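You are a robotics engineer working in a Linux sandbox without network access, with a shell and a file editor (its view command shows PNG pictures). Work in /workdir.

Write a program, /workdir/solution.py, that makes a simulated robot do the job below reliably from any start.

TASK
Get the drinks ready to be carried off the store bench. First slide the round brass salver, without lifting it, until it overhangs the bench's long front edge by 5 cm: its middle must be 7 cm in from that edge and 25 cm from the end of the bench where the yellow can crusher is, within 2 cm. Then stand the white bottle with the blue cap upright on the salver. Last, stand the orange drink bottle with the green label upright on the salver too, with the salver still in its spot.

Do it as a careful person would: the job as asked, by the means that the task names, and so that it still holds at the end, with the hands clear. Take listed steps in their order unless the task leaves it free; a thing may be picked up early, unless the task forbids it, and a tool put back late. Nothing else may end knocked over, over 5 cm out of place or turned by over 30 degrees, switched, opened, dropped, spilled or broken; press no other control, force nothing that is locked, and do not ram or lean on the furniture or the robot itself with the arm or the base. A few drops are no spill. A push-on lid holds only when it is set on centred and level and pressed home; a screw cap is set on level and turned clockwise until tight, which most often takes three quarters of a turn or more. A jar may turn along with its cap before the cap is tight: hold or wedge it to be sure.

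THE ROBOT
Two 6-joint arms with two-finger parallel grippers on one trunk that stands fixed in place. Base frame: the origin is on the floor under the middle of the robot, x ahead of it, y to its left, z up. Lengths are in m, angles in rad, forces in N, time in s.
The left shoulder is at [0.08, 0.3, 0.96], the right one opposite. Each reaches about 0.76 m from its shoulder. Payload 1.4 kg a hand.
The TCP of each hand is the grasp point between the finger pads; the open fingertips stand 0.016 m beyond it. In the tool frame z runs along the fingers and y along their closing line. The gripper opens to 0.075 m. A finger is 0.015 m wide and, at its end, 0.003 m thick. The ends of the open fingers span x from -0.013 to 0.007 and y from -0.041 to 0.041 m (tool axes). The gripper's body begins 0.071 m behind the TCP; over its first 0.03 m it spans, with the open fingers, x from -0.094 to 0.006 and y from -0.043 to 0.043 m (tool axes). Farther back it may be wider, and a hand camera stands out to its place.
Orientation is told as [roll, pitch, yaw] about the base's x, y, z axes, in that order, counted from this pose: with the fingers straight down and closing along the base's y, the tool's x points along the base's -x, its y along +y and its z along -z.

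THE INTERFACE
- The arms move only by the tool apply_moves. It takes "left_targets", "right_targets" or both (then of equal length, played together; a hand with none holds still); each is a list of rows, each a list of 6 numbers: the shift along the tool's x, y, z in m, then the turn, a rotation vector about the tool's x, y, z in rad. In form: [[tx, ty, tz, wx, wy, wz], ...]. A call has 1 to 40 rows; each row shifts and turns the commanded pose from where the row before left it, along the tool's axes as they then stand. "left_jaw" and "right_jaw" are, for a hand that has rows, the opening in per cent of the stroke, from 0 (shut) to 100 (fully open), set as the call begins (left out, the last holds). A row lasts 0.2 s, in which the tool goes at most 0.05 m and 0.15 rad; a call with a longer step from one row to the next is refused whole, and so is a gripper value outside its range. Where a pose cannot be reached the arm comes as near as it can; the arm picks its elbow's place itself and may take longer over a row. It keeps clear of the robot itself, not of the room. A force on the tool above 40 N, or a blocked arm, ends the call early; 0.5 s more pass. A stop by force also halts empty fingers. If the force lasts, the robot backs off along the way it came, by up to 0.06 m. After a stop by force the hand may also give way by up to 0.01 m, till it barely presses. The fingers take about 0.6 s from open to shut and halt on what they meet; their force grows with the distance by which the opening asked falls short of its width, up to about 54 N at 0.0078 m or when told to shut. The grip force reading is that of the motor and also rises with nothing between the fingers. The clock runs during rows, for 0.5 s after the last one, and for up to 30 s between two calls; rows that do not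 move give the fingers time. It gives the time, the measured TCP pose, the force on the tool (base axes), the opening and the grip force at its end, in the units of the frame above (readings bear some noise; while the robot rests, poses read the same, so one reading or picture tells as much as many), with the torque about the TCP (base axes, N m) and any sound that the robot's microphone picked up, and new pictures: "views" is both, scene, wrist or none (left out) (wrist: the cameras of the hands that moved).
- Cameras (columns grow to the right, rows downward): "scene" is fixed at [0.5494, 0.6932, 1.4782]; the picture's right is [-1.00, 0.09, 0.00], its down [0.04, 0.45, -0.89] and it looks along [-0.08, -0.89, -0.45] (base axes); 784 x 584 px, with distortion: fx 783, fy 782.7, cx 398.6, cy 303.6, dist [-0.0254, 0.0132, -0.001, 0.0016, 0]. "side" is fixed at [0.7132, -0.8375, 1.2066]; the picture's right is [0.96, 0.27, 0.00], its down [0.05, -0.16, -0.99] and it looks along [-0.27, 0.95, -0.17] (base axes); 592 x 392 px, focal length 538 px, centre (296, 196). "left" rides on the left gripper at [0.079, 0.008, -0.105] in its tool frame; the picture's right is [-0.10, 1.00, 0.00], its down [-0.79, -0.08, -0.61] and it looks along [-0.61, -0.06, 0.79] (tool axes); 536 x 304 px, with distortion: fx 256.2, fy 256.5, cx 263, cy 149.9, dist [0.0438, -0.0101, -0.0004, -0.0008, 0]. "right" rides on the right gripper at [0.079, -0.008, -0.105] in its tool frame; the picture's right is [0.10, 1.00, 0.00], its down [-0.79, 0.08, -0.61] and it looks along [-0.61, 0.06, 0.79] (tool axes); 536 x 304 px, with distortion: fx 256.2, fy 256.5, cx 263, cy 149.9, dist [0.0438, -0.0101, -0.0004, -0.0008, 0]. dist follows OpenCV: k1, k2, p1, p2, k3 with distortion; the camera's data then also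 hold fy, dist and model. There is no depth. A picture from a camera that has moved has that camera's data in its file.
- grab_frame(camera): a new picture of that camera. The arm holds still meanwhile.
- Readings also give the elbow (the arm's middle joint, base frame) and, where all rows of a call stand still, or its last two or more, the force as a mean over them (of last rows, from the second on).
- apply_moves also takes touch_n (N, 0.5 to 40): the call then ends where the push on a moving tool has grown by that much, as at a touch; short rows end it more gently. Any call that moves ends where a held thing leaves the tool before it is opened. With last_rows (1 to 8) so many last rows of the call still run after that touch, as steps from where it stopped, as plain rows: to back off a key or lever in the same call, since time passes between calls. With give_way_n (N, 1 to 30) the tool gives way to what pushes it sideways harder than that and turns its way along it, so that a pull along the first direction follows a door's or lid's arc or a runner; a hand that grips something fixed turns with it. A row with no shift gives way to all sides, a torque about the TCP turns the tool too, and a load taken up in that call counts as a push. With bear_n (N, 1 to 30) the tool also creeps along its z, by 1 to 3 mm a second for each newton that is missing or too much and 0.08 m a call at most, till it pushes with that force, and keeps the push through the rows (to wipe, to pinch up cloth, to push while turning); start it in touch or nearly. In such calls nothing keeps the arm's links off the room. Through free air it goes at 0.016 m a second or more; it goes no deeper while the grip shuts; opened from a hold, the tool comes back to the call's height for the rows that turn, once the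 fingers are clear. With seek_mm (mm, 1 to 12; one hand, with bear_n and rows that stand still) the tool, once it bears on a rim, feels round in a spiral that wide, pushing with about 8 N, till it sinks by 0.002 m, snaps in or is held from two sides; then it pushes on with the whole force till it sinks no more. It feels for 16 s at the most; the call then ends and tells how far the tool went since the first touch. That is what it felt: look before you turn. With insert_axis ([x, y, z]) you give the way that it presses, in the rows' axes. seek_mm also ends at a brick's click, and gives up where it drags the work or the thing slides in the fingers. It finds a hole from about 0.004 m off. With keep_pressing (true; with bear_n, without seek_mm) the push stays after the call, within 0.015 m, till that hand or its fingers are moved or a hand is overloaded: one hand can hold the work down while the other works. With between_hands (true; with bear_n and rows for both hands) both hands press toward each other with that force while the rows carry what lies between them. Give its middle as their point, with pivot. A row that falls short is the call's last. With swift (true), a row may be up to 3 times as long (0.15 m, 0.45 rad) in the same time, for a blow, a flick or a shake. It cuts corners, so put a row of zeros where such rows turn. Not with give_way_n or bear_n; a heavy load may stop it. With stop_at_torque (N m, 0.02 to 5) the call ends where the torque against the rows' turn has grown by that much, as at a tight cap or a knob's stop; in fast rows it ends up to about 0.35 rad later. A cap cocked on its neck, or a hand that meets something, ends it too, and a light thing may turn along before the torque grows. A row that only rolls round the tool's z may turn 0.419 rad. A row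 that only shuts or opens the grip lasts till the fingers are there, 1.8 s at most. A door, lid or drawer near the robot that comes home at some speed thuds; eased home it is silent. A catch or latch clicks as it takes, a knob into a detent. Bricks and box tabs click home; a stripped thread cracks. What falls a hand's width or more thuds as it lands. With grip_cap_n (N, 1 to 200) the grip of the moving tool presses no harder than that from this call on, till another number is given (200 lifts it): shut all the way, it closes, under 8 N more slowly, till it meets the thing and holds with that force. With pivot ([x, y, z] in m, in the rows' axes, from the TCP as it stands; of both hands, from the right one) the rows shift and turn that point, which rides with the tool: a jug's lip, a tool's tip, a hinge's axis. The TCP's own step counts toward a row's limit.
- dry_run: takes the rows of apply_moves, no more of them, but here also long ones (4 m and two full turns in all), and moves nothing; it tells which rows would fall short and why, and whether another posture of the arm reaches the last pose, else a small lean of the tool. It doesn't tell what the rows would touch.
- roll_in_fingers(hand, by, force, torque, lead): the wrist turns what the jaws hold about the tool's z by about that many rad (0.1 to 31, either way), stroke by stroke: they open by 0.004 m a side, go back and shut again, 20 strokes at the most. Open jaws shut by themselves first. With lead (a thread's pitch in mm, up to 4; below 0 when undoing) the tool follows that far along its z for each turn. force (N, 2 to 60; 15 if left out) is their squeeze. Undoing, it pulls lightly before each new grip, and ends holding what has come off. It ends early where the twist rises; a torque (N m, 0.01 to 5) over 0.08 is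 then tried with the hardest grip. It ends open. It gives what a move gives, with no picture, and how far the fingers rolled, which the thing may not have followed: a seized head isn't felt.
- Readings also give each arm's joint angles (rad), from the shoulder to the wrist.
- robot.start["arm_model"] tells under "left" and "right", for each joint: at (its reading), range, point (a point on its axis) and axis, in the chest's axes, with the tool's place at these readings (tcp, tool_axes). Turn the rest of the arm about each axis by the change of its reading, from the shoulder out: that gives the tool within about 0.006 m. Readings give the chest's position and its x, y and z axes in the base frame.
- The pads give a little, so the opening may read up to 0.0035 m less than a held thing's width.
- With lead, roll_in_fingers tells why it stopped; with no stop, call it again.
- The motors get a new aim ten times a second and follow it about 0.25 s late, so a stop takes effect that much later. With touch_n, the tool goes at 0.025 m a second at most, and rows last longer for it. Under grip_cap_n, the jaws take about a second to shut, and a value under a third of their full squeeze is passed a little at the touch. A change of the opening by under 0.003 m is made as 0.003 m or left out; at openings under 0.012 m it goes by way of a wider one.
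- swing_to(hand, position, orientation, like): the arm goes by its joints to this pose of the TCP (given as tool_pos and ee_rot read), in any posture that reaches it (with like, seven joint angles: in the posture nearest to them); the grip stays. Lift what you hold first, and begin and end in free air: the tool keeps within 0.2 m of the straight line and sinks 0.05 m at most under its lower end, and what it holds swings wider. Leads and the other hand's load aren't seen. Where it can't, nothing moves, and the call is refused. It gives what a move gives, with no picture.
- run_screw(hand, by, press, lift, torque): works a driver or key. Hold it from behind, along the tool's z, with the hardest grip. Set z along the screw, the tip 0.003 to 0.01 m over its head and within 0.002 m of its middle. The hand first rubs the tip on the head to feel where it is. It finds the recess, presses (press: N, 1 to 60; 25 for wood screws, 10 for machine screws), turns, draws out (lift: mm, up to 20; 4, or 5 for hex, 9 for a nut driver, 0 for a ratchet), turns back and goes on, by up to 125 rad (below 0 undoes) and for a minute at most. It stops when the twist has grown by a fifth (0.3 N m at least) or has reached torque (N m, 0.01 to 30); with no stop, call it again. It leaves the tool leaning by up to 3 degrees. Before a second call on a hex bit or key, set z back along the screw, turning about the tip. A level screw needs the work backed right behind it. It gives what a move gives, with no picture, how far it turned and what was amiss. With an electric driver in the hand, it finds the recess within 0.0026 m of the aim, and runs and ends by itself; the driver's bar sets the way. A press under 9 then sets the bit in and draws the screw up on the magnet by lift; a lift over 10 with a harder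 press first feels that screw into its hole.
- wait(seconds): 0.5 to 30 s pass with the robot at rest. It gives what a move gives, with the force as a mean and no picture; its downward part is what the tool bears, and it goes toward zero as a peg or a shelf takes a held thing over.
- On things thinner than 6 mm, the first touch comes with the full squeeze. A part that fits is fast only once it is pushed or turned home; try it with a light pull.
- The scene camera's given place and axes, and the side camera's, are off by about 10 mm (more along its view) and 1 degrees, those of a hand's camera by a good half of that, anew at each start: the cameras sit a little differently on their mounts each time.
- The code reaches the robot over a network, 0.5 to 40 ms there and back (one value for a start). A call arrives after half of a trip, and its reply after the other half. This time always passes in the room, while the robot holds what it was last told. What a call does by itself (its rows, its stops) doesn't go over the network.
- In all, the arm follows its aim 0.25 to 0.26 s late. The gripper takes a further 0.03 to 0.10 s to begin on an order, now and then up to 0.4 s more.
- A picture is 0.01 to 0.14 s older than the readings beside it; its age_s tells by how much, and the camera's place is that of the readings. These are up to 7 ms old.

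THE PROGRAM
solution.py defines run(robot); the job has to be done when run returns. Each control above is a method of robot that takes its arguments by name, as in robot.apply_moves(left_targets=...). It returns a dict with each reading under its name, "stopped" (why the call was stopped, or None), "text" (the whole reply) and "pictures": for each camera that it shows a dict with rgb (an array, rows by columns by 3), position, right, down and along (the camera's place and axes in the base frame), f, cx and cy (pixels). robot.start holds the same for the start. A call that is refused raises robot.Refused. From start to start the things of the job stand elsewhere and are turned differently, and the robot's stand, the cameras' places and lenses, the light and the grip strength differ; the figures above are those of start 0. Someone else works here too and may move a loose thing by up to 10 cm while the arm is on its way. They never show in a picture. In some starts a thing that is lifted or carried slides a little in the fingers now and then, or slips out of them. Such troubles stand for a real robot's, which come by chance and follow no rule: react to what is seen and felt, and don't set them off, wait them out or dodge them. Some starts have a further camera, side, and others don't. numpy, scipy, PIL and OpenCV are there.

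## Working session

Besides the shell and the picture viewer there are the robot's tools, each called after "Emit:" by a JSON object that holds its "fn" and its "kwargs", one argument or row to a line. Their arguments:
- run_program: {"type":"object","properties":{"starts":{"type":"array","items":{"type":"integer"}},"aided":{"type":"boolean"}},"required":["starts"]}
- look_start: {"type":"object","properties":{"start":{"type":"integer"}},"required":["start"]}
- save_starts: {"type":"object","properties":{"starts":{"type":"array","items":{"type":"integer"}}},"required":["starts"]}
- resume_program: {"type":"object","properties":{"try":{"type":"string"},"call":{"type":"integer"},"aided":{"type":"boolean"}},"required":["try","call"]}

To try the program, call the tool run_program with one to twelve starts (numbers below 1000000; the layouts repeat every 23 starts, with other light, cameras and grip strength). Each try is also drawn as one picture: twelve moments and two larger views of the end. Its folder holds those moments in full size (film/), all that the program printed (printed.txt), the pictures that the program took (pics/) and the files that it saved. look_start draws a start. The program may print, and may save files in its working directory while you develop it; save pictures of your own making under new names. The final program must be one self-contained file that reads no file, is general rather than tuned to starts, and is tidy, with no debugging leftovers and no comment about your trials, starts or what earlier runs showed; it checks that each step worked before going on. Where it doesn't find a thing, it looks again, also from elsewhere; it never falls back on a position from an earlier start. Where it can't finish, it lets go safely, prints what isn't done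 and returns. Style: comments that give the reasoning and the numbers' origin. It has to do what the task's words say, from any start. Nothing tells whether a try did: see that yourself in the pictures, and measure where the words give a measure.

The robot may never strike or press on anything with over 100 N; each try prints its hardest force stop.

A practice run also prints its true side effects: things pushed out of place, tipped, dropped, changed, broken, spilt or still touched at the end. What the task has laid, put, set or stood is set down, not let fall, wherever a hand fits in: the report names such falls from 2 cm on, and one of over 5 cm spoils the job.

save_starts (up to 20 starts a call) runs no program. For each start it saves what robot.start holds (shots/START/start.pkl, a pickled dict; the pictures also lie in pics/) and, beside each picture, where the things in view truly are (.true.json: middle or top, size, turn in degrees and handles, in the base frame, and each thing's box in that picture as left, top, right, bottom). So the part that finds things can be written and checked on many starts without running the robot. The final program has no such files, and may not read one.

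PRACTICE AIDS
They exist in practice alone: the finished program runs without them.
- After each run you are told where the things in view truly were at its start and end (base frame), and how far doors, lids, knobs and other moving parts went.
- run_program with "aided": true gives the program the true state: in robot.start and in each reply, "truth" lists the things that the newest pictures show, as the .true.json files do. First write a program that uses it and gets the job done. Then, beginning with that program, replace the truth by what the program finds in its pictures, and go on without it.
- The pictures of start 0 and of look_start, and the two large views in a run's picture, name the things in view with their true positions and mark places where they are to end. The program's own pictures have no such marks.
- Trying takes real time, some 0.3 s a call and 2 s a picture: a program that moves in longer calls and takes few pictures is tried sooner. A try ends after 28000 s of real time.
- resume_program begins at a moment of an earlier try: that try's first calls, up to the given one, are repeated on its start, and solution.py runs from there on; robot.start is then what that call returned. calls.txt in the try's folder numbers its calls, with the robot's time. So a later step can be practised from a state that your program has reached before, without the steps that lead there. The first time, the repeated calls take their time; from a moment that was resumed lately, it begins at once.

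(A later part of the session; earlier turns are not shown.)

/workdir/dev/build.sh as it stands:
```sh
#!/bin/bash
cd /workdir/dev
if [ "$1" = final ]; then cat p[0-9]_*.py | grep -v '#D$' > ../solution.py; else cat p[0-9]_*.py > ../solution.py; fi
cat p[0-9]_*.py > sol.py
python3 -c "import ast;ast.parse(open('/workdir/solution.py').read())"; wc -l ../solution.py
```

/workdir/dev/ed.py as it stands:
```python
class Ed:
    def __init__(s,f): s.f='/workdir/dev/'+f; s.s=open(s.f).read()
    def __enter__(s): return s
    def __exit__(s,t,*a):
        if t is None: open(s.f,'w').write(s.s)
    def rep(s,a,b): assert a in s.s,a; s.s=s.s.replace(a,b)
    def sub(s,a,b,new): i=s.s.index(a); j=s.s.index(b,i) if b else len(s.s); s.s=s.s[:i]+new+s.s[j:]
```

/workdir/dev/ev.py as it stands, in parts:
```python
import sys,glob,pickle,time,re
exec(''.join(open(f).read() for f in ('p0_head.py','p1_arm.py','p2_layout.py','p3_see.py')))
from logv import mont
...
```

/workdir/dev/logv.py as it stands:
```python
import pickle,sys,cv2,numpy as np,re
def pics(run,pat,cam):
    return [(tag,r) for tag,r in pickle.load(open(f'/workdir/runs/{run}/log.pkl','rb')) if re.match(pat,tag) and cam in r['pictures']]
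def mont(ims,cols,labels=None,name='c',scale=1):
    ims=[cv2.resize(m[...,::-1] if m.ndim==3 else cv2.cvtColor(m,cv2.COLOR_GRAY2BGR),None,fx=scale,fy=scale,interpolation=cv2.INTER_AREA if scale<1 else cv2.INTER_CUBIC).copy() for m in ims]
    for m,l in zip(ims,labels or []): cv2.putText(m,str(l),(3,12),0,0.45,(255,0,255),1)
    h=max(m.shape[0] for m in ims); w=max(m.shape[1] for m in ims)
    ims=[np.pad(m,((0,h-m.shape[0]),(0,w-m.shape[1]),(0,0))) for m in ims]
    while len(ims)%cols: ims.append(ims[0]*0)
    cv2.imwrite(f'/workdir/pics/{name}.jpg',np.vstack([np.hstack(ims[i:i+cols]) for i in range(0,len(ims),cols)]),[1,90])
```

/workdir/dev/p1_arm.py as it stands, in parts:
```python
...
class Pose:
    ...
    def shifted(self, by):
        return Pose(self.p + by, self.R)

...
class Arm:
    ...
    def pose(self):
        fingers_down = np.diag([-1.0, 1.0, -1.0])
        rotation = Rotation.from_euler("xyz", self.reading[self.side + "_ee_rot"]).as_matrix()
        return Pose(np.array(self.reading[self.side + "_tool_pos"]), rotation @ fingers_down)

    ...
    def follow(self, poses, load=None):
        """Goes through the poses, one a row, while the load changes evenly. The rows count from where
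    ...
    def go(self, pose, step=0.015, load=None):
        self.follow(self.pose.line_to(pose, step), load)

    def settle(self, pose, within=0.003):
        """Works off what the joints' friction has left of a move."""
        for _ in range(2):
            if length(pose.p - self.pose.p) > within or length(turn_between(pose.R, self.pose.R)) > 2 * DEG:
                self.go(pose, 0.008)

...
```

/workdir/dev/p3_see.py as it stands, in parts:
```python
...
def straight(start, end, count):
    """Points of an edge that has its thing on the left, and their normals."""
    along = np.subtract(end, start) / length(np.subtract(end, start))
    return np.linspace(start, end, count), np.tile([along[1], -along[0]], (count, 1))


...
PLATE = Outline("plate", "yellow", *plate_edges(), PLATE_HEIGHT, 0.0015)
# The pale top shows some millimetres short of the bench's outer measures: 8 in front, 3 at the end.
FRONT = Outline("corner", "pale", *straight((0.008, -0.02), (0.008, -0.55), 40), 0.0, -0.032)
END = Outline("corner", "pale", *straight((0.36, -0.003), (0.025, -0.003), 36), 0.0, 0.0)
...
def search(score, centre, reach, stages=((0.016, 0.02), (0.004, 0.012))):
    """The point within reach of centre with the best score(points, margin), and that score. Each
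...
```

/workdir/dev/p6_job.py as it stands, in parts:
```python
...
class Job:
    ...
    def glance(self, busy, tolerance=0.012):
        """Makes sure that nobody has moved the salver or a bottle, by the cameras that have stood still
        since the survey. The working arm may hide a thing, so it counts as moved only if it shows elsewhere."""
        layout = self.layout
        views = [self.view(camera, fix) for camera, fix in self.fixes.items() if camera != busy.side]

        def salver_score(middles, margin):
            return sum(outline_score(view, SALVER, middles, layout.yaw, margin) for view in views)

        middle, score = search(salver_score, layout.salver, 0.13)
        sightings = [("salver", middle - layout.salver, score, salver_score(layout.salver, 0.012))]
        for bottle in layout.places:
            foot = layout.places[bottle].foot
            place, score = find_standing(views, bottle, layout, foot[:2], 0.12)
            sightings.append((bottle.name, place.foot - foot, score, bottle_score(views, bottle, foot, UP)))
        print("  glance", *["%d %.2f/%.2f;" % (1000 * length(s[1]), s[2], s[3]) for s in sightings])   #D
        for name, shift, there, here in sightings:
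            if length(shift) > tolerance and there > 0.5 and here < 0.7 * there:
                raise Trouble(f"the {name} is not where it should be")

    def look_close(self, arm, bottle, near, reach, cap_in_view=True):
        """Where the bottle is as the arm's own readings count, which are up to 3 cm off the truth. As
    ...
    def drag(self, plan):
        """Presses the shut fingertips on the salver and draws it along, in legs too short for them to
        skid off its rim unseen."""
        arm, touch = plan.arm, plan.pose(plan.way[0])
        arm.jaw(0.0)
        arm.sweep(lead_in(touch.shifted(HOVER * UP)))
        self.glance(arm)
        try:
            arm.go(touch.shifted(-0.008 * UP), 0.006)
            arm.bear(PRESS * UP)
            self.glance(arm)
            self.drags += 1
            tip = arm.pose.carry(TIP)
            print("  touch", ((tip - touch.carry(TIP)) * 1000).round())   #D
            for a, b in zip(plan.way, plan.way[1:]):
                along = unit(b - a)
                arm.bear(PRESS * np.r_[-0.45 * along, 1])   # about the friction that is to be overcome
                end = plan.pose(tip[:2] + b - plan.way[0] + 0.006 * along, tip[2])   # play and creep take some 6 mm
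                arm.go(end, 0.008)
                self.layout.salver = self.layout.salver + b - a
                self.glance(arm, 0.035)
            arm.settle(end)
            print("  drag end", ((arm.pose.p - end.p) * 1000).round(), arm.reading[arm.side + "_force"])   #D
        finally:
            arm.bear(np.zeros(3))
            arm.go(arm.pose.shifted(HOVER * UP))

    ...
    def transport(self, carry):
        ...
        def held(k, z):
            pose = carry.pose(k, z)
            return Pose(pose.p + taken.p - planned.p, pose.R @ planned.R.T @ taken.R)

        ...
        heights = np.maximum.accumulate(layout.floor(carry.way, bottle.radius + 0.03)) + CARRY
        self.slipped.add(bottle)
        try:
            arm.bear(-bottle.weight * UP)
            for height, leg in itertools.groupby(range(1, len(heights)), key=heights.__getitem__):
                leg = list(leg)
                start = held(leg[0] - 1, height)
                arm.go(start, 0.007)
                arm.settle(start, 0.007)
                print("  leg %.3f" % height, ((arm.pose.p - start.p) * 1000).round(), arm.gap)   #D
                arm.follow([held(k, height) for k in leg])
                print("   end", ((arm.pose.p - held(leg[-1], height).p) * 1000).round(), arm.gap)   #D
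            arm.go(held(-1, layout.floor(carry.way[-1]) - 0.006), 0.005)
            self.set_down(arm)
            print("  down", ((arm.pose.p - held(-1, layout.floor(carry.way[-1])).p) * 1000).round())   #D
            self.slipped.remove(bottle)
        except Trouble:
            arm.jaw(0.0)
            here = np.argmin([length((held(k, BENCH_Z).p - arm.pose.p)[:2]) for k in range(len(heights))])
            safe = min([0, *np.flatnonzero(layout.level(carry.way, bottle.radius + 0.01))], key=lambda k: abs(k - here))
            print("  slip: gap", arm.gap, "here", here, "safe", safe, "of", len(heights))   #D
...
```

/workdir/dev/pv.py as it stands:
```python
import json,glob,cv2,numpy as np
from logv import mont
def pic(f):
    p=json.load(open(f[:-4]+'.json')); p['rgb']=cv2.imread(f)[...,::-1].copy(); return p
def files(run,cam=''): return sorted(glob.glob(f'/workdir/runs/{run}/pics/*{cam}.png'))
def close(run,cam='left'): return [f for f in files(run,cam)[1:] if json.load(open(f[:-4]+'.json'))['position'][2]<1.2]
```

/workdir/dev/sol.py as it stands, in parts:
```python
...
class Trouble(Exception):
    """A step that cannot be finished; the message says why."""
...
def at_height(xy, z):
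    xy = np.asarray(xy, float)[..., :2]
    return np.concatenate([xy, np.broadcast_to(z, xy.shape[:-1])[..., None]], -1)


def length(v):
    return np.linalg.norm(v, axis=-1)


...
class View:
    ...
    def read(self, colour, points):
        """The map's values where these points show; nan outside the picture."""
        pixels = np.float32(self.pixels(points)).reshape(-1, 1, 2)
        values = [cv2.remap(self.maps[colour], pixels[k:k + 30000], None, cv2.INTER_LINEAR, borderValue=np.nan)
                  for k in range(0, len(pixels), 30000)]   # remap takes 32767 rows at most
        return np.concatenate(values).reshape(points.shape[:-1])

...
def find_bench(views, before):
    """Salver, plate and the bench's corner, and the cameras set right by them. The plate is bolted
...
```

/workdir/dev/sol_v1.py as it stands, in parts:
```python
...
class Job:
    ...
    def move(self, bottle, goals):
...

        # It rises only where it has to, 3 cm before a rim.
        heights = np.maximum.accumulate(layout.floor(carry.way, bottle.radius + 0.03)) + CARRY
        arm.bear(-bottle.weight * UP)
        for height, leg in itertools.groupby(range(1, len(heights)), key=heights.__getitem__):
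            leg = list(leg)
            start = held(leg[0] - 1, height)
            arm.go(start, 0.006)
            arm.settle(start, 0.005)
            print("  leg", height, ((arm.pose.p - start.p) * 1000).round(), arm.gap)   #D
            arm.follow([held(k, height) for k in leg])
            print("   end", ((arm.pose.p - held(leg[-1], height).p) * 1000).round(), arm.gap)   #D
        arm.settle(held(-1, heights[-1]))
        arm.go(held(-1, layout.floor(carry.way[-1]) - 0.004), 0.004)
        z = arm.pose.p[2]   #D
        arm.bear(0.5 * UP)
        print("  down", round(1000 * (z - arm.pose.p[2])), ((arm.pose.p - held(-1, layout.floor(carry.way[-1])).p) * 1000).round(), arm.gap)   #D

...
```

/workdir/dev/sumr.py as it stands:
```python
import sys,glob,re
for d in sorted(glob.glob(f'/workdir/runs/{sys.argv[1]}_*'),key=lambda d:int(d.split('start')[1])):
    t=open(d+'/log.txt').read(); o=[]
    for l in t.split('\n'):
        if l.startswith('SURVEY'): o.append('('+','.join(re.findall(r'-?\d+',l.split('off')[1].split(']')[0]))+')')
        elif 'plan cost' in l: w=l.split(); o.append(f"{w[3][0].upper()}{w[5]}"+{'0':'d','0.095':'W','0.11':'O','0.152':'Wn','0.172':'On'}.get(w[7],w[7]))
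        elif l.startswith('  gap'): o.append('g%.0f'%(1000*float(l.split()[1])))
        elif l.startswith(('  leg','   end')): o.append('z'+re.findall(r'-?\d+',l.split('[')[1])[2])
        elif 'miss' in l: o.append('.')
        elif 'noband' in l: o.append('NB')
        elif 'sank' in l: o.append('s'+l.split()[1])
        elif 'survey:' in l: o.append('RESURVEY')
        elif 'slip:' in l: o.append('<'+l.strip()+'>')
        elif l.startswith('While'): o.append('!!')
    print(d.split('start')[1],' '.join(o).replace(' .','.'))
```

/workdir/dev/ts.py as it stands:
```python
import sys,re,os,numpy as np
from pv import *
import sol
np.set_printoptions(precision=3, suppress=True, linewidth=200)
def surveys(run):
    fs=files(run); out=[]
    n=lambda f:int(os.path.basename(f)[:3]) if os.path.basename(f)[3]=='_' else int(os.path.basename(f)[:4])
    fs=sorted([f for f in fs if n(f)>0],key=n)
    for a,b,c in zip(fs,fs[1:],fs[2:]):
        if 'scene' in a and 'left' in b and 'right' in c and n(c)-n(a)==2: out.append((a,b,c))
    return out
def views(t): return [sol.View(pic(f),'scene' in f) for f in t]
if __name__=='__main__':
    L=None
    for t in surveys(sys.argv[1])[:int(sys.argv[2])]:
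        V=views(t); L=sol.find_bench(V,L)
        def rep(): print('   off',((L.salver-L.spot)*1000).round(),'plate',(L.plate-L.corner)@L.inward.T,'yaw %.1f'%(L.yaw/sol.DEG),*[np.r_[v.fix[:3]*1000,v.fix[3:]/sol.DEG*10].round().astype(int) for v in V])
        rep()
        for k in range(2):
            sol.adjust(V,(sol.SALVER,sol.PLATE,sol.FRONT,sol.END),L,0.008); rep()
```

Emit:
{"fn": "run_program", "kwargs": {
  "starts": [0,1,3,5,16,17,18,19,20,21,22]
}}

```text
start 0: the program ran to its end; ended at 142 s after 101 calls; force stops 0; side effects: none; picture: runs/014_start0/film.png
truly, at the start (base frame, m): brass salver middle [0.514, -0.256, 0.909], turned 177.0 degrees; ayran bottle middle [0.515, 0.15, 0.985], turned -146.0 degrees; guava drink bottle middle [0.741, 0.045, 0.995], turned 37.0 degrees
truly, at the end (base frame, m): brass salver middle [0.462, -0.049, 0.909], turned -170.0 degrees; ayran bottle middle [0.47, -0.099, 1.003], turned -173.0 degrees; guava drink bottle middle [0.464, 0.008, 1.013], turned 21.0 degrees
truly, parts that move: can crusher lever turns from 0 (shut) to 88 (open) degrees: -0 at the start, -0 to -0 on the way, -0 at the end

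start 1: the program ran to its end; ended at 168 s after 127 calls; force stops 0; side effects: none; picture: runs/014_start1/film.png
truly, at the start (base frame, m): brass salver middle [0.51, -0.145, 0.909], turned -92.0 degrees; ayran bottle middle [0.441, 0.244, 0.985], turned -121.0 degrees; guava drink bottle middle [0.677, 0.144, 0.995], turned 73.0 degrees
truly, at the end (base frame, m): brass salver middle [0.464, 0.053, 0.909], turned -86.0 degrees; store bench top [0.67, -0.75, 0.9], turned 90.0 degrees; ayran bottle middle [0.47, 0.015, 1.003], turned -148.0 degrees; guava drink bottle middle [0.457, 0.101, 1.013], turned 26.0 degrees
truly, parts that move: can crusher lever turns from 0 (shut) to 88 (open) degrees: -0 at the start, -0 to -0 on the way, -0 at the end
orange,  row 5 (left hand): the held thing left the tool.

start 3: the program ran to its end; ended at 174 s after 128 calls; force stops 0; side effects: none; picture: runs/014_start3/film.png
truly, at the start (base frame, m): brass salver middle [0.518, -0.157, 0.909], turned 76.0 degrees; ayran bottle middle [0.506, 0.213, 0.985], turned 123.0 degrees; guava drink bottle middle [0.659, 0.185, 0.995], turned -114.0 degrees
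truly, at the end (base frame, m): brass salver middle [0.464, -0.005, 0.909], turned 83.0 degrees; store bench top [0.67, -0.8, 0.9], turned 90.0 degrees; ayran bottle middle [0.461, -0.053, 1.003], turned 77.0 degrees; guava drink bottle middle [0.466, 0.047, 1.013], turned -136.0 degrees
truly, parts that move: can crusher lever turns from 0 (shut) to 88 (open) degrees: -0 at the start, -0 to -0 on the way, -0 at the end
white,  row 10 (left hand): the held thing left the tool.

start 5: the program ran to its end; ended at 220 s after 158 calls; force stops 0; side effects: none; picture: runs/014_start5/film.png
truly, at the start (base frame, m): brass salver middle [0.55, -0.083, 0.909], turned 90.0 degrees; ayran bottle middle [0.564, 0.215, 0.985], turned 92.0 degrees; guava drink bottle middle [0.693, 0.233, 0.995], turned 170.0 degrees
truly, at the end (base frame, m): brass salver middle [0.519, 0.055, 0.909], turned 82.0 degrees; store bench top [0.72, -0.75, 0.9], turned 90.0 degrees; ayran bottle middle [0.524, 0.009, 1.003], turned 70.0 degrees; guava drink bottle middle [0.52, 0.107, 1.013], turned 153.0 degrees
truly, parts that move: can crusher lever turns from 0 (shut) to 88 (open) degrees: -0 at the start, -0 to -0 on the way, -0 at the end

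start 16: the program ran to its end; ended at 196 s after 143 calls; force stops 0; side effects: none; picture: runs/014_start16/film.png
truly, at the start (base frame, m): brass salver middle [0.5, -0.083, 0.909], turned 90.0 degrees; ayran bottle middle [0.493, 0.25, 0.985], turned 152.0 degrees; guava drink bottle middle [0.61, 0.231, 0.995], turned -133.0 degrees
truly, at the end (base frame, m): brass salver middle [0.46, 0.052, 0.909], turned 93.0 degrees; store bench top [0.67, -0.75, 0.9], turned 90.0 degrees; ayran bottle middle [0.469, 0.008, 1.003], turned 122.0 degrees; guava drink bottle middle [0.457, 0.104, 1.013], turned 177.0 degrees
truly, parts that move: can crusher lever turns from 0 (shut) to 88 (open) degrees: -0 at the start, -0 to -0 on the way, -0 at the end
white,  row 2 (left hand): the held thing left the tool.

start 17: the program ran to its end; ended at 200 s after 142 calls; force stops 0; side effects: none; picture: runs/014_start17/film.png
truly, at the start (base frame, m): brass salver middle [0.56, -0.148, 0.909], turned -7.0 degrees; ayran bottle middle [0.476, 0.075, 0.985], turned 92.0 degrees; guava drink bottle middle [0.771, 0.112, 0.995], turned 34.0 degrees; store bench door 1 middle [0.483, -0.12, 0.483], turned to 0.0 degrees (shut 0.0, open 88.0)
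truly, at the end (base frame, m): brass salver middle [0.513, -0.093, 0.909], turned -2.0 degrees; ayran bottle middle [0.522, -0.139, 1.003], turned 74.0 degrees; guava drink bottle middle [0.514, -0.041, 1.013], turned 17.0 degrees
truly, parts that move: store bench door 1 turns from 0 (shut) to 88 (open) degrees: 0 at the start, 0 to 0 on the way, 0 at the end; can crusher lever turns from 0 (shut) to 88 (open) degrees: -0 at the start, -0 to -0 on the way, -0 at the end
white,  row 6 (left hand): the held thing left the tool.

start 18: the program ran to its end; ended at 195 s after 143 calls; force stops 0; side effects: none; picture: runs/014_start18/film.png
truly, at the start (base frame, m): brass salver middle [0.458, -0.161, 0.909], turned -100.0 degrees; ayran bottle middle [0.428, 0.254, 0.985], turned 97.0 degrees; guava drink bottle middle [0.591, 0.251, 0.995], turned 0.0 degrees
truly, at the end (base frame, m): brass salver middle [0.416, 0.047, 0.909], turned -98.0 degrees; store bench top [0.62, -0.75, 0.9], turned 90.0 degrees; ayran bottle middle [0.415, 0.002, 1.003], turned 64.0 degrees; guava drink bottle middle [0.417, 0.11, 1.013], turned -55.0 degrees
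truly, parts that move: can crusher lever turns from 0 (shut) to 88 (open) degrees: -0 at the start, -0 to -0 on the way, -0 at the end; coin counter crank turns from 0 (shut) to 360 (open) degrees: -0 at the start, -0 to -0 on the way, -0 at the end
While sliding the salver to its spot, the salver is not where it should be.

start 19: the program ran to its end; ended at 131 s after 96 calls; force stops 0; side effects: none; picture: runs/014_start19/film.png
truly, at the start (base frame, m): brass salver middle [0.5, -0.055, 0.909], turned 90.0 degrees; ayran bottle middle [0.53, 0.233, 0.985], turned -64.0 degrees; guava drink bottle middle [0.641, 0.207, 0.995], turned 146.0 degrees
truly, at the end (base frame, m): brass salver middle [0.47, 0.049, 0.909], turned 95.0 degrees; store bench top [0.67, -0.75, 0.9], turned 90.0 degrees; ayran bottle middle [0.473, 0.003, 1.003], turned -92.0 degrees; guava drink bottle middle [0.469, 0.101, 1.013], turned 99.0 degrees
truly, parts that move: can crusher lever turns from 0 (shut) to 88 (open) degrees: -0 at the start, -0 to -0 on the way, -0 at the end

start 20: the program ran to its end; ended at 186 s after 129 calls; force stops 0; side effects: none; picture: runs/014_start20/film.png
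truly, at the start (base frame, m): brass salver middle [0.522, -0.2, 0.91], turned 90.0 degrees; ayran bottle middle [0.53, 0.113, 0.985], turned 78.0 degrees; guava drink bottle middle [0.695, 0.084, 0.995], turned -45.0 degrees
truly, at the end (base frame, m): brass salver middle [0.462, -0.052, 0.909], turned 94.0 degrees; ayran bottle middle [0.465, -0.096, 1.003], turned 57.0 degrees; guava drink bottle middle [0.462, 0.001, 1.013], turned -79.0 degrees
truly, parts that move: can crusher lever turns from 0 (shut) to 88 (open) degrees: -0 at the start, -0 to -0 on the way, -0 at the end
While sliding the salver to its spot, the salver is not where it should be.

start 21: the program ran to its end; ended at 161 s after 114 calls; force stops 0; side effects: none; picture: runs/014_start21/film.png
truly, at the start (base frame, m): brass salver middle [0.499, -0.067, 0.909], turned 86.0 degrees; store bench top [0.67, -0.8, 0.9], turned 90.0 degrees; ayran bottle middle [0.441, 0.189, 0.985], turned 158.0 degrees; guava drink bottle middle [0.741, 0.162, 0.995], turned -180.0 degrees
truly, at the end (base frame, m): brass salver middle [0.465, 0.003, 0.909], turned 88.0 degrees; store bench top [0.67, -0.8, 0.9], turned 90.0 degrees; ayran bottle middle [0.469, -0.042, 1.003], turned 135.0 degrees; guava drink bottle middle [0.451, 0.05, 1.013], turned 125.0 degrees
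truly, parts that move: can crusher lever turns from 0 (shut) to 88 (open) degrees: -0 at the start, -0 to -0 on the way, -0 at the end

start 22: the program ran to its end; ended at 132 s after 94 calls; force stops 0; side effects: none; picture: runs/014_start22/film.png
truly, at the start (base frame, m): brass salver middle [0.458, -0.084, 0.909], turned 1.0 degrees; ayran bottle middle [0.514, 0.219, 0.985], turned 21.0 degrees; guava drink bottle middle [0.67, 0.121, 0.995], turned -51.0 degrees
truly, at the end (base frame, m): brass salver middle [0.418, 0.044, 0.909], turned 5.0 degrees; store bench top [0.62, -0.75, 0.9], turned 90.0 degrees; ayran bottle middle [0.428, 0.003, 1.003], turned -8.0 degrees; guava drink bottle middle [0.414, 0.087, 1.013], turned -95.0 degrees
truly, parts that move: can crusher lever turns from 0 (shut) to 88 (open) degrees: -0 at the start, -0 to -0 on the way, -0 at the end
```

```bash
cd /workdir/dev && python3 sumr.py 014 | cut -c1-330
```

```text
0 (50,-203) R65d (2,-3) L24W.. g53 z2 z5 z0 z5 s1 (-3,2) L-8On.. g25 z-15 z-6 z1 z3 z-2 z-0 s2 (-6,1)
1 (46,-194) R60d (-0,4) L24W.. g52 z-0 z1 z3 z5 s1 (-1,5) L24O.. g58 z-6 <slip: gap 0.0295 here 4 safe 4 of 18> s0 !! (-1,5) L24O.. g58 z-6 z-2 z-7 z3 s7 (-0,2)
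3 (54,-152) R60d (-0,-3) L24W.. g53 z6 z6 z-11 <slip: gap 0.0216 here 11 safe 11 of 19> s0 !! (0,-5) L24W.. g54 z-2 z15 s1 (0,-3) L24O.... g57 z-10 z4 z-6 z4 s4 (-0,-3)
5 (35,-132) R60d (7,5) L60d (7,4) L60d (6,5) L60d (6,4) L24W.. g53 z2 z13 s1 (6,5) L24O.. g57 z-6 z-7 z-5 z2 s2 (5,5)
16 (35,-130) R60d (8,-4) L65d (-4,4) L24W.. g53 <slip: gap 0.0295 here 0 safe 0 of 19> s0 !! (-4,4) L24W.. g54 z-7 z-0 z1 z8 s1 (-4,4) L24O.. g59 z-8 z3 z-5 z7 s3 (-4,4)
17 (46,-49) R60d (0,3) L24W.. g53 <slip: gap 0.0237 here 0 safe 0 of 17> s0 !! (1,3) L24W.. g52 z-1 z19 s2 (2,3) R24W.. g53 z0 z4 s7 (2,6) L-8On... g27 z-11 z-18 z-4 z1 s7 (4,6)
18 (43,-206) R65d !! (74,-275) R65d (10,-1) L70d (2,0) L24W... g53 z-0 z1 z1 z5 s1 (2,-1) L24O.. g57 z-7 z4 z6 z5 s1 (2,-1)
19 (36,-104) R60d (5,-1) L24W.... g54 z1 z5 z-6 z8 s1 (5,-1) L24O.. g58 z-4 z-4 z-6 z7 s1 (6,-2)
20 (57,-148) R65d !! (31,-100) R65d (6,4) R65d (-2,-1) L24W... g52 z-2 z14 s2 (-2,-0) L18O.. g58 z-4 z-10 z-5 z2 s5 (-2,-1)
21 (35,-65) R65d (8,-2) R60d (4,-0) L24W.. g53 z-2 z14 s1 (-0,2) L13O.. g59 z-7 z-12 z-6 z9 s4 (0,2)
22 (44,-131) R65d (3,-3) L24W.. g53 z-1 z3 z-2 z7 s1 (3,-3) L24O.. g57 z-3 z-13 z5 z2 s1 (4,-4)
```

```bash
cd /workdir/dev && cat > truth.py <<'EOF'
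CORNER={0:(.39,.2),1:(.39,.3),2:(.39,.35),3:(.39,.25),4:(.44,.25),5:(.44,.3),6:(.39,.25),7:(.39,.3),8:(.34,.3),9:(.39,.25),10:(.39,.3),11:(.39,.3),12:(.39,.25),13:(.39,.3),14:(.34,.3),15:(.39,.35),16:(.39,.3),17:(.44,.15),18:(.34,.3),19:(.39,.3),20:(.39,.2),21:(.39,.25),22:(.34,.3)}
END={'012':{2:(465,102),4:(519,-5),8:(421,49),11:(463,50)},
'013':{0:(460,-43),1:(465,51),6:(471,-1),7:(466,51),9:(472,0),10:(465,49),12:(465,-1),13:(466,52),14:(416,47),15:(464,105)},
'014':{0:(462,-49),1:(464,53),3:(464,-5),5:(519,55),16:(460,52),17:(513,-93),18:(416,47),19:(470,49),20:(462,-52),21:(465,3),22:(418,44)}}
EOF
cat > ts3.py <<'EOF'
from ts import *
from truth import *
import cv2
from multiprocessing import Pool
sol.print=lambda *a:None
def var(V,mode):
    for v in V:
        if mode:
            k=int(v.focal[0]/mode)//2*2+1
            v.maps['yellow']=cv2.morphologyEx(v.maps['yellow'],cv2.MORPH_CLOSE,cv2.getStructuringElement(cv2.MORPH_ELLIPSE,(k,k)))
    return V
MODES=eval(sys.argv[1])
def job(a):
    r,s=a; T=surveys(f'{r}_start{s}'); true=np.array(END[r][s])-1000*(np.array(CORNER[s%23])+[.07,-.25]); out=[]
    for mode in MODES:
        L0=sol.find_bench(var(views(T[0]),mode),None); e=[]
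        for t in T[-3:]:
            L=sol.find_bench(var(views(t),mode),L0); e.append(true-1000*(L.salver-L.spot))
        out.append(e)
    return out
if __name__=='__main__':
    A=[(r,s) for r in END for s in END[r]]
    with Pool(2) as p: E=np.array(p.map(job,A))
    for m,mode in enumerate(MODES):
        e=E[:,m].reshape(-1,2); d=sol.length(E[:,m]-np.median(e,0)).max(1)
        print(mode,'median',np.median(e,0).round(1),'sd',e.std(0).round(1),'worst',[(A[k],round(d[k],1).item()) for k in np.argsort(-d)[:5]])
EOF
time OMP_NUM_THREADS=1 python3 ts3.py "[0,90,55]"
```

```text
multiprocessing.pool.RemoteTraceback: 
"""
Traceback (most recent call last):
  File "/workdir/dev/ts3.py", line 18, in job
    L=sol.find_bench(var(views(t),mode),L0); e.append(true-1000*(L.salver-L.spot))
  File "/workdir/dev/sol.py", line 573, in find_bench
    raise Trouble("the salver, the can crusher and the bench's edges are not all in sight")
sol.Trouble: the salver, the can crusher and the bench's edges are not all in sight
"""

The above exception was the direct cause of the following exception:

Traceback (most recent call last):
  File "/workdir/dev/ts3.py", line 23, in <module>
    with Pool(2) as p: E=np.array(p.map(job,A))
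                                  ~~~~~^^^^^^^
sol.Trouble: the salver, the can crusher and the bench's edges are not all in sight

real	2m51.191s
user	5m8.041s
sys	0m18.371s
```

```bash
cd /workdir/dev && python3 - <<'EOF'
s=open('ts3.py').read()
s=s.replace("            L=sol.find_bench(var(views(t),mode),L0); e.append(true-1000*(L.salver-L.spot))","""            try: L=sol.find_bench(var(views(t),mode),L0); e.append(true-1000*(L.salver-L.spot))
            except sol.Trouble: print('fail',a,mode); e.append([4,0])""")
open('ts3.py','w').write(s)
EOF
time OMP_NUM_THREADS=1 python3 ts3.py "[0,90,55]"; cat ../runs/01[234]*/log.txt | grep shares | python3 -c "
import sys,re,numpy as np
S=np.array([list(map(float,l.split('[')[1].split(']')[0].split())) for l in sys.stdin]).reshape(-1,4,3)
m=np.sort(S,2)[:,:,1]
for k in range(4): print(k,np.unique(m[:,k],return_counts=True))"
```

```text
fail ('014', 17) 55
0 median [ 4.2 -0.7] sd [1.4 1.7] worst [(('013', 0), 6.1), (('014', 0), 6.0), (('014', 17), 5.1), (('014', 21), 4.7), (('014', 18), 3.3)]
90 median [ 4.2 -0.5] sd [1.2 1.9] worst [(('013', 0), 7.0), (('013', 1), 5.3), (('013', 10), 5.2), (('014', 21), 4.8), (('014', 17), 4.0)]
55 median [ 4.2 -0.5] sd [1.1 1.7] worst [(('013', 1), 6.0), (('013', 10), 4.8), (('014', 21), 4.1), (('012', 4), 3.1), (('014', 18), 3.0)]
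0 (array([0.5, 0.6, 0.7, 0.8, 0.9]), array([ 7, 55, 87, 34,  1]))
1 (array([0.6, 0.7, 0.8, 0.9]), array([ 1,  9, 90, 84]))
2 (array([0.4, 0.5, 0.6, 0.7, 0.8, 0.9]), array([10, 13, 68, 17, 59, 17]))
3 (array([0.5, 0.6, 0.7, 0.8, 0.9, 1. ]), array([10, 62, 29, 40, 36,  7]))
real	2m43.818s
user	5m3.374s
sys	0m18.445s
```

```bash
cd /workdir/dev && cat > /tmp/e.py <<'EOF'
import sys; sys.path.insert(0,'/workdir/dev')
from ed import Ed
with Ed('p3_see.py') as e:
    e.rep("8 in front, 3 at the end","10 in front, 3 at the end")
    e.rep("straight((0.008, -0.02), (0.008, -0.55), 40)","straight((0.01, -0.02), (0.01, -0.55), 40)")
with Ed('p6_job.py') as e:
    e.rep('''so it counts as moved only if it shows elsewhere."""''','''so it counts as moved only if it shows
        elsewhere. Gives the salver's middle."""''')
    e.rep('''                raise Trouble(f"the {name} is not where it should be")
''','''                raise Trouble(f"the {name} is not where it should be")
        return search(salver_score, middle, 0.008, ((0.001, 0.004),))[0] if score > 0.5 else layout.salver
''')
    e.rep('''            self.glance(arm)
            self.drags += 1
''','''            goal = self.glance(arm) + plan.way[-1] - plan.way[0]
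            self.drags += 1
''')
    e.sub('''                end = plan.pose(tip[:2] + b''','''        finally:
            arm.bear''','''                end = plan.pose(tip[:2] + b - plan.way[0], tip[2])
                arm.go(end, 0.008)
                self.layout.salver = self.layout.salver + b - a
                lag = goal - self.glance(arm, 0.035)
            for _ in range(4):   # play in the wrist and creep of the pads leave the salver up to 2 cm behind
                print("  lag", (lag * 1000).round())   #D
                if not 0.003 < length(lag) < 0.035:
                    break
                end = end.shifted(at_height(lag, 0.0))
                arm.go(end, 0.005)
                lag = goal - self.glance(arm, 0.035)
''')
    e.rep('''                arm.settle(start, 0.007)
''','''                arm.settle(start, 0.005)
''')
    e.rep('''                arm.follow([held(k, height) for k in leg])
''','''                # The joints' friction turns round in the first 3 cm; the second call makes up for that.
                for part in leg[:2], leg[2:]:
                    arm.follow([held(k, height) for k in part])
                    if part: print("   end", ((arm.pose.p - held(part[-1], height).p) * 1000).round(), arm.gap)   #D
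''')
    e.rep('''                print("   end", ((arm.pose.p - held(leg[-1], height).p) * 1000).round(), arm.gap)   #D
''','')
with Ed('sumr.py') as e:
    e.rep("""        elif 'miss' in l""","""        elif l.startswith('  lag'): o.append('l'+','.join(re.findall(r'-?\\d+',l)))
        elif 'miss' in l""")
    e.rep("o.append('z'+re","o.append(('Z' if 'leg' in l else 'z')+re")
EOF
python3 /tmp/e.py && ./build.sh
```

```text
1186 ../solution.py
```

Emit:
{"fn": "run_program", "kwargs": {
  "starts": [5,8,17,23,25,27,35,38]
}}

```text
start 5: the program ran to its end; ended at 513 s after 457 calls; force stops 0; side effects: none; picture: runs/015_start5/film.png
truly, at the start (base frame, m): brass salver middle [0.55, -0.083, 0.909], turned 90.0 degrees; ayran bottle middle [0.564, 0.215, 0.985], turned 92.0 degrees; guava drink bottle middle [0.693, 0.233, 0.995], turned 170.0 degrees
truly, at the end (base frame, m): brass salver middle [0.493, 0.065, 0.909], turned 129.0 degrees; store bench top [0.72, -0.75, 0.9], turned 90.0 degrees; ayran bottle middle [0.564, 0.215, 0.985], turned 92.0 degrees; guava drink bottle middle [0.693, 0.233, 0.995], turned 170.0 degrees
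truly, parts that move: can crusher lever turns from 0 (shut) to 88 (open) degrees: -0 at the start, -0 to -0 on the way, -0 at the end
Not done: too many attempts

start 8: the program ran to its end; ended at 146 s after 115 calls; force stops 0; side effects: none; picture: runs/015_start8/film.png
truly, at the start (base frame, m): brass salver middle [0.464, -0.154, 0.909], turned -94.0 degrees; ayran bottle middle [0.593, 0.193, 0.985], turned -16.0 degrees; guava drink bottle middle [0.618, 0.275, 0.995], turned 1.0 degrees
truly, at the end (base frame, m): brass salver middle [0.413, 0.057, 0.909], turned -90.0 degrees; store bench top [0.62, -0.75, 0.9], turned 90.0 degrees; ayran bottle middle [0.425, 0.011, 1.003], turned -78.0 degrees; guava drink bottle middle [0.412, 0.117, 1.013], turned -40.0 degrees
truly, parts that move: can crusher lever turns from 0 (shut) to 88 (open) degrees: -0 at the start, -0 to -0 on the way, -0 at the end

start 17: the program ran to its end; ended at 248 s after 162 calls; force stops 0; side effects: none; picture: runs/015_start17/film.png
truly, at the start (base frame, m): brass salver middle [0.56, -0.148, 0.909], turned -7.0 degrees; ayran bottle middle [0.476, 0.075, 0.985], turned 92.0 degrees; guava drink bottle middle [0.771, 0.112, 0.995], turned 34.0 degrees; store bench door 1 middle [0.483, -0.12, 0.483], turned to 0.0 degrees (shut 0.0, open 88.0)
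truly, at the end (base frame, m): brass salver middle [0.484, -0.106, 0.909], turned -1.0 degrees; ayran bottle middle [0.476, 0.075, 0.985], turned 92.0 degrees; guava drink bottle middle [0.771, 0.112, 0.995], turned 34.0 degrees
truly, parts that move: store bench door 1 turns from 0 (shut) to 88 (open) degrees: 0 at the start, 0 to 0 on the way, 0 at the end; can crusher lever turns from 0 (shut) to 88 (open) degrees: -0 at the start, -0 to -0 on the way, -0 at the end
While sliding the salver to its spot, the white bottle is not where it should be.
While sliding the salver to its spot, the white bottle is not where it should be.
While sliding the salver to its spot, the white bottle is not where it should be.
While sliding the salver to its spot, the white bottle is not where it should be.
While sliding the salver to its spot, the white bottle is not where it should be.
While sliding the salver to its spot, the white bottle is not where it should be.
While sliding the salver to its spot, the white bottle is not where it should be.
While sliding the salver to its spot, the white bottle is not where it should be.
While sliding the salver to its spot, the white bottle is not where it should be.
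Not done: too many attempts

start 23: the program ran to its end; ended at 447 s after 348 calls; force stops 0; side effects: none; picture: runs/015_start23/film.png
truly, at the start (base frame, m): brass salver middle [0.514, -0.256, 0.909], turned 177.0 degrees; store bench top [0.67, -0.85, 0.9], turned 90.0 degrees; ayran bottle middle [0.515, 0.15, 0.985], turned -146.0 degrees; guava drink bottle middle [0.741, 0.045, 0.995], turned 37.0 degrees
truly, at the end (base frame, m): brass salver middle [0.463, -0.052, 0.909], turned -169.0 degrees; store bench top [0.67, -0.85, 0.9], turned 90.0 degrees; ayran bottle middle [0.469, -0.098, 1.003], turned -156.0 degrees; guava drink bottle middle [0.463, -0.003, 1.013], turned 7.0 degrees
truly, parts that move: can crusher lever turns from 0 (shut) to 88 (open) degrees: -0 at the start, -0 to -0 on the way, -0 at the end
white,  row 3 (left hand): the held thing left the tool.
orange,  row 1 (left hand): the held thing left the tool.
orange,  row 3 (left hand): the held thing left the tool.

start 25: the program ran to its end; ended at 202 s after 160 calls; force stops 0; side effects: none; picture: runs/015_start25/film.png
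truly, at the start (base frame, m): brass salver middle [0.503, 0.053, 0.909], turned 174.0 degrees; ayran bottle middle [0.471, 0.28, 0.985], turned 125.0 degrees; guava drink bottle middle [0.775, 0.263, 0.995], turned 73.0 degrees; store bench door 2 middle [0.433, -0.44, 0.483], turned to 0.0 degrees (shut 0.0, open 88.0)
truly, at the end (base frame, m): brass salver middle [0.459, 0.099, 0.909], turned 178.0 degrees; store bench top [0.67, -0.7, 0.9], turned 90.0 degrees; ayran bottle middle [0.465, 0.057, 1.003], turned 99.0 degrees; guava drink bottle middle [0.457, 0.149, 1.013], turned 53.0 degrees
truly, parts that move: store bench door 2 turns from 0 (shut) to 88 (open) degrees: 0 at the start, 0 to 0 on the way, 0 at the end; can crusher lever turns from 0 (shut) to 88 (open) degrees: -0 at the start, -0 to -0 on the way, -0 at the end

start 27: the program ran to its end; ended at 498 s after 460 calls; force stops 0; side effects: none; picture: runs/015_start27/film.png
truly, at the start (base frame, m): brass salver middle [0.558, -0.136, 0.909], turned 11.0 degrees; ayran bottle middle [0.53, 0.216, 0.985], turned 6.0 degrees; guava drink bottle middle [0.736, 0.077, 0.995], turned -9.0 degrees
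truly, at the end (base frame, m): brass salver middle [0.488, -0.004, 0.909], turned -22.0 degrees; ayran bottle middle [0.53, 0.216, 0.985], turned 6.0 degrees; guava drink bottle middle [0.736, 0.077, 0.995], turned -9.0 degrees
truly, parts that move: can crusher lever turns from 0 (shut) to 88 (open) degrees: -0 at the start, -0 to -0 on the way, -0 at the end
Not done: too many attempts

start 35: the program ran to its end; ended at 214 s after 172 calls; force stops 0; side effects: none; picture: runs/015_start35/film.png
truly, at the start (base frame, m): brass salver middle [0.516, -0.204, 0.909], turned -168.0 degrees; ayran bottle middle [0.509, 0.2, 0.985], turned -68.0 degrees; guava drink bottle middle [0.743, 0.218, 0.995], turned 98.0 degrees
truly, at the end (base frame, m): brass salver middle [0.463, -0.001, 0.909], turned -156.0 degrees; store bench top [0.67, -0.8, 0.9], turned 90.0 degrees; ayran bottle middle [0.46, -0.064, 1.003], turned -94.0 degrees; guava drink bottle middle [0.461, 0.045, 1.013], turned 72.0 degrees
truly, parts that move: can crusher lever turns from 0 (shut) to 88 (open) degrees: -0 at the start, -0 to -0 on the way, -0 at the end

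start 38: the program ran to its end; ended at 249 s after 204 calls; force stops 0; side effects: none; picture: runs/015_start38/film.png
truly, at the start (base frame, m): brass salver middle [0.505, -0.001, 0.909], turned 105.0 degrees; ayran bottle middle [0.601, 0.317, 0.985], turned 7.0 degrees; guava drink bottle middle [0.775, 0.284, 0.995], turned -12.0 degrees; store bench door 2 middle [0.433, -0.44, 0.483], turned to 0.0 degrees (shut 0.0, open 88.0)
truly, at the end (base frame, m): brass salver middle [0.467, 0.101, 0.909], turned 108.0 degrees; store bench top [0.67, -0.7, 0.9], turned 90.0 degrees; ayran bottle middle [0.47, 0.059, 1.003], turned -26.0 degrees; guava drink bottle middle [0.465, 0.149, 1.013], turned -29.0 degrees
truly, parts that move: store bench door 2 turns from 0 (shut) to 88 (open) degrees: 0 at the start, 0 to 0 on the way, 0 at the end; can crusher lever turns from 0 (shut) to 88 (open) degrees: -0 at the start, -0 to -0 on the way, -0 at the end
```

```bash
cd /workdir/dev && python3 sumr.py 015 | cut -c1-430
```

```text
5 (37,-132) R60d l-14,-2 l-14,-2 l13,-1 l13,-1 (-7,-21) L60d l7,21 l-16,-11 l-16,-12 l-0,-19 (-49,-15) L60d l-4,13 l-4,13 l-9,-15 l-3,-22 (-28,9) L60d l-4,2 l-4,2 l-4,2 l-4,2 (-16,9) L60d l-5,3 l-5,3 l-5,3 l-5,2 (-32,18) L60d l-8,4 l-8,4 l-8,4 l15,-6 (-21,11) L60d l-9,4 l-8,4 l-8,4 l17,-10 (-20,10) L60d l-5,3 l-5,3 l-4,2 l-5,2 (-25,12) L60d l-9,5 l-9,5 l-7,4 l16,-8 (-22,10) L60d l-7,4 l-8,5 l-7,4 l12,-6 (-21,13) L60d l-10,3 l-
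8 (51,-205) R65d l0,8 l-1,8 l1,-9 l1,-9 (-0,5) L24W.. g53 Z1 z5 z-1 Z-1 z6 z-1 s1 (1,8) L24O.. g56 Z-7 z7 z-3 Z-4 z7 z-0 s1 (1,6)
17 (48,-49) R60d l-12,-1 l5,-6 l6,-6 l7,-5 (-1,-27) R65d l-7,6 l-7,6 l1,-15 l1,-15 (-27,-9) R60d !! (-26,-9) R60d !! (-25,-9) R60d !! (-26,-9) R60d !! (-27,-9) R60d !! (-27,-9) R60d !! (-27,-9) R60d !! (-27,-9) R60d !! (-26,-9) R60d !!
23 (52,-201) R65d l3,4 l3,4 l3,4 l-2,-10 (7,11) R65d l-6,-12 l-4,-2 l6,13 l0,11 (-5,-13) R65d l-1,2 (2,0) L24W.. g53 <slip: gap 0.0306 here 0 safe 0 of 19> s0 !! (2,-0) L24W.. g53 Z9 z8 Z-1 z-0 z6 s1 (-33,-154) RESURVEY (-37,-148) L24W.... g53 Z-0 z6 z-1 s1 (-37,-148) R65d l-4,5 l-2,-2 (0,-1) L24W.. g52 Z-2 z9 z5 s2 (0,-0) L0On.. g25 Z-6 !! (0,-1) L13O.. g58 <slip: gap 0.0228 here 0 safe 0 of 19> s0 !! (-0,-2) L13O.. g58 Z-10 
25 (41,-51) L60d l-9,-6 l-6,-8 l-1,-9 l8,-6 (-22,-27) L70d l1,10 l-1,8 l-12,-14 l-12,-14 (-26,3) L70d l3,1 l3,1 l2,0 (-3,-2) L24W.. g54 Z-1 z-0 z7 s1 (-3,-1) L0On.. g27 Z-10 z-13 z-6 Z3 z5 z0 s1 (-3,-2)
27 (44,-132) R60d l-8,5 l-8,5 l6,-12 l7,-13 (-15,-14) R60d l-5,-1 l-5,-1 l-5,-1 l-5,-1 (-28,-11) R60d l-6,-7 l-6,-7 l-4,-1 l10,15 (-13,-16) R60d l-3,3 l-3,3 l-3,3 l-3,3 (-6,14) R60d l1,-7 l0,-6 l-6,6 l-6,10 (-4,-12) R60d l-5,-1 l-5,-1 l-6,-0 l-4,-0 (-26,-7) R60d l-2,-6 l-2,-7 l-3,-6 l-2,10 (-11,-22) R60d l-6,4 l-7,5 l-6,4 l6,-15 (-23,6) R60d l-5,-7 l-5,-6 l-3,1 l4,11 (-12,-16) R60d l-9,-0 l-8,-1 l-8,-1 l24,-1 (-25,1) R60d l-4,
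35 (56,-202) R60d l-2,14 l-0,5 l1,4 l-2,-10 (-1,11) R60d l0,-11 l2,-11 l-9,15 l-11,17 (-6,-5) R60d l-1,0 (1,-1) L24W.... g53 Z-1 z3 Z0 z2 z8 s1 (2,-1) L13O.. g57 Z-5 z-13 z-4 Z6 z-13 z4 s1 (1,-1)
38 (43,-100) L60d l-7,-9 l-7,-9 l-7,-9 l11,4 (-21,-27) L70d l1,10 l-6,-1 l-6,-1 l-5,-8 (-17,11) L70d l-4,-1 l-4,-1 l-5,0 l-4,-1 (-7,-2) L70d l7,2 l-6,1 l-5,0 l-6,1 (5,1) L24W.. g52 Z-4 z8 z-2 Z1 z7 z-2 s4 (4,-1) L0On.. g26 Z-10 z-12 z-3 Z3 z4 z-4 s1 (4,-0)
```

```bash
cd /workdir/dev && grep -v shares ../runs/015_start17/log.txt | tail -8 | cut -c1-150; grep -n -A52 "STEP standing the white" ../runs/015_start23/log.txt | grep -v "shares\|band\|miss" | sed -n 12,46p | cut -c1-150; python3 -c "
from pv import *
import os
fs=files('015_start23','scene'); print([os.path.basename(f)[:3] for f in fs])"; grep -n "" ../runs/015_start23/calls.txt | sed -n '125,160p' | cut -d: -f2 | tr '\n' ';'
```

```text
SURVEY salver [ 0.504 -0.1  ] off [-26.  -9.] corner [0.461 0.159] plate [0.359 0.303]
   white bottle [0.494 0.079 0.9  ] 1.57
   orange bottle [0.791 0.117 0.9  ] 2.48
STEP sliding the salver to its spot 230
  plan cost 1.0 right dip 60 h 0 [0. 0.] [ 0.504 -0.1    0.53  -0.091  0.53  -0.091]
  glance 5 1.32/1.27; 15 0.53/0.00; 1 1.64/1.64;
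While sliding the salver to its spot, the white bottle is not where it should be.
Not done: too many attempts
72-   white bottle [0.515 0.146 0.9  ] 1.11
73-   orange bottle [0.744 0.046 0.9  ] 2.36
74:STEP standing the white bottle on the salver 154
75-  plan cost 0.5 left dip 24 h 0.095 [0. 0.] [ 0.515  0.146  0.492  0.024  0.468 -0.098]
76-  glance 4 1.63/1.59; 2 0.75/0.75; 0 1.62/1.62;
77-  glance 4 1.63/1.59; 2 0.73/0.73; 0 1.62/1.62;
78-  cap [ 3.  3. -7.] 0.93
80-  cap [ 3. -3.  1.] 0.71
85-  gap 0.0532
86-  leg 0.920 [ 1. -0.  9.] 0.0447
87-   end [1. 5. 8.] 0.0447
88-  leg 0.938 [ 0. -2. -1.] 0.0447
89-   end [-2.  2. -0.] 0.0447
90-   end [9. 7. 6.] 0.042
91-  sank 1 0.0415
92-  down [ 6. -6. 18.]
94-SURVEY salver [ 0.43  -0.208] off [ -33. -154.] corner [0.394 0.196] plate [0.363 0.3  ]
95-   white bottle [ 0.442 -0.056  0.9  ] 0.56
96-  survey: the white bottle is not seen standing on the bench
98-SURVEY salver [ 0.416 -0.195] off [ -37. -148.] corner [0.382 0.203] plate [0.356 0.298]
99-   white bottle [ 0.432 -0.046  0.9  ] 1.5
100-   orange bottle [0.727 0.05  0.9  ] 2.38
101-STEP sliding the salver to its spot 209
102-  plan cost 1.4 left dip 24 h 0.095 [0. 0.] [ 0.432 -0.046  0.447  0.044  0.462  0.134]
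103-  glance 8 1.31/1.15; 1 1.11/1.11; 0 1.66/1.66;
104-  glance 8 1.31/1.15; 1 1.10/1.10; 0 1.64/1.64;
105-  cap [16. -3. -5.] 0.96
107-  cap [ 17. -15.   9.] 0.71
110-  cap [-22.  16.  -9.] 0.78
113-  cap [-3.  3. -0.] 0.73
118-  gap 0.053
119-  leg 0.938 [-0. -0. -0.] 0.053
120-   end [ 1. -2.  6.] 0.053
121-   end [-0. -0. -1.] 0.053
122-  sank 1 0.053
['000', '007', '013', '017', '021', '025', '029', '033', '036', '039', '042', '045', '053', '059', '063', '067', '070', '073', '076', '079', '087', '093', '097', '101', '109', '114', '117', '138', '142', '145', '174', '180', '184', '187', '215', '220', '224', '228', '232', '236', '239', '246', '250', '253', '275', '279', '282', '302', '306', '309', '331', '335', '338', '367']
125 148.7 s apply_moves;126 154.3 s apply_moves;127 154.4 s grab_frame;128 154.4 s grab_frame;129 154.4 s grab_frame;130 160.7 s apply_moves;131 160.7 s grab_frame;132 160.7 s grab_frame;133 162.5 s apply_moves;134 162.5 s grab_frame;135 162.6 s grab_frame;136 162.7 s grab_frame;137 165.2 s apply_moves;138 165.2 s grab_frame;139 167.1 s apply_moves;140 168.0 s apply_moves;141 168.7 s apply_moves;142 168.7 s grab_frame;143 170.9 s apply_moves;144 171.8 s apply_moves;145 173.4 s apply_moves;146 174.6 s apply_moves;147 176.2 s apply_moves;148 177.1 s apply_moves;149 177.8 s apply_moves;150 178.7 s apply_moves;151 179.7 s apply_moves;152 180.4 s apply_moves;153 181.3 s apply_moves;154 184.8 s apply_moves;155 186.8 s apply_moves;156 188.3 s apply_moves;157 189.4 s apply_moves;158 191.3 s apply_moves;159 196.9 s apply_moves;160 196.9 s grab_frame;
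```

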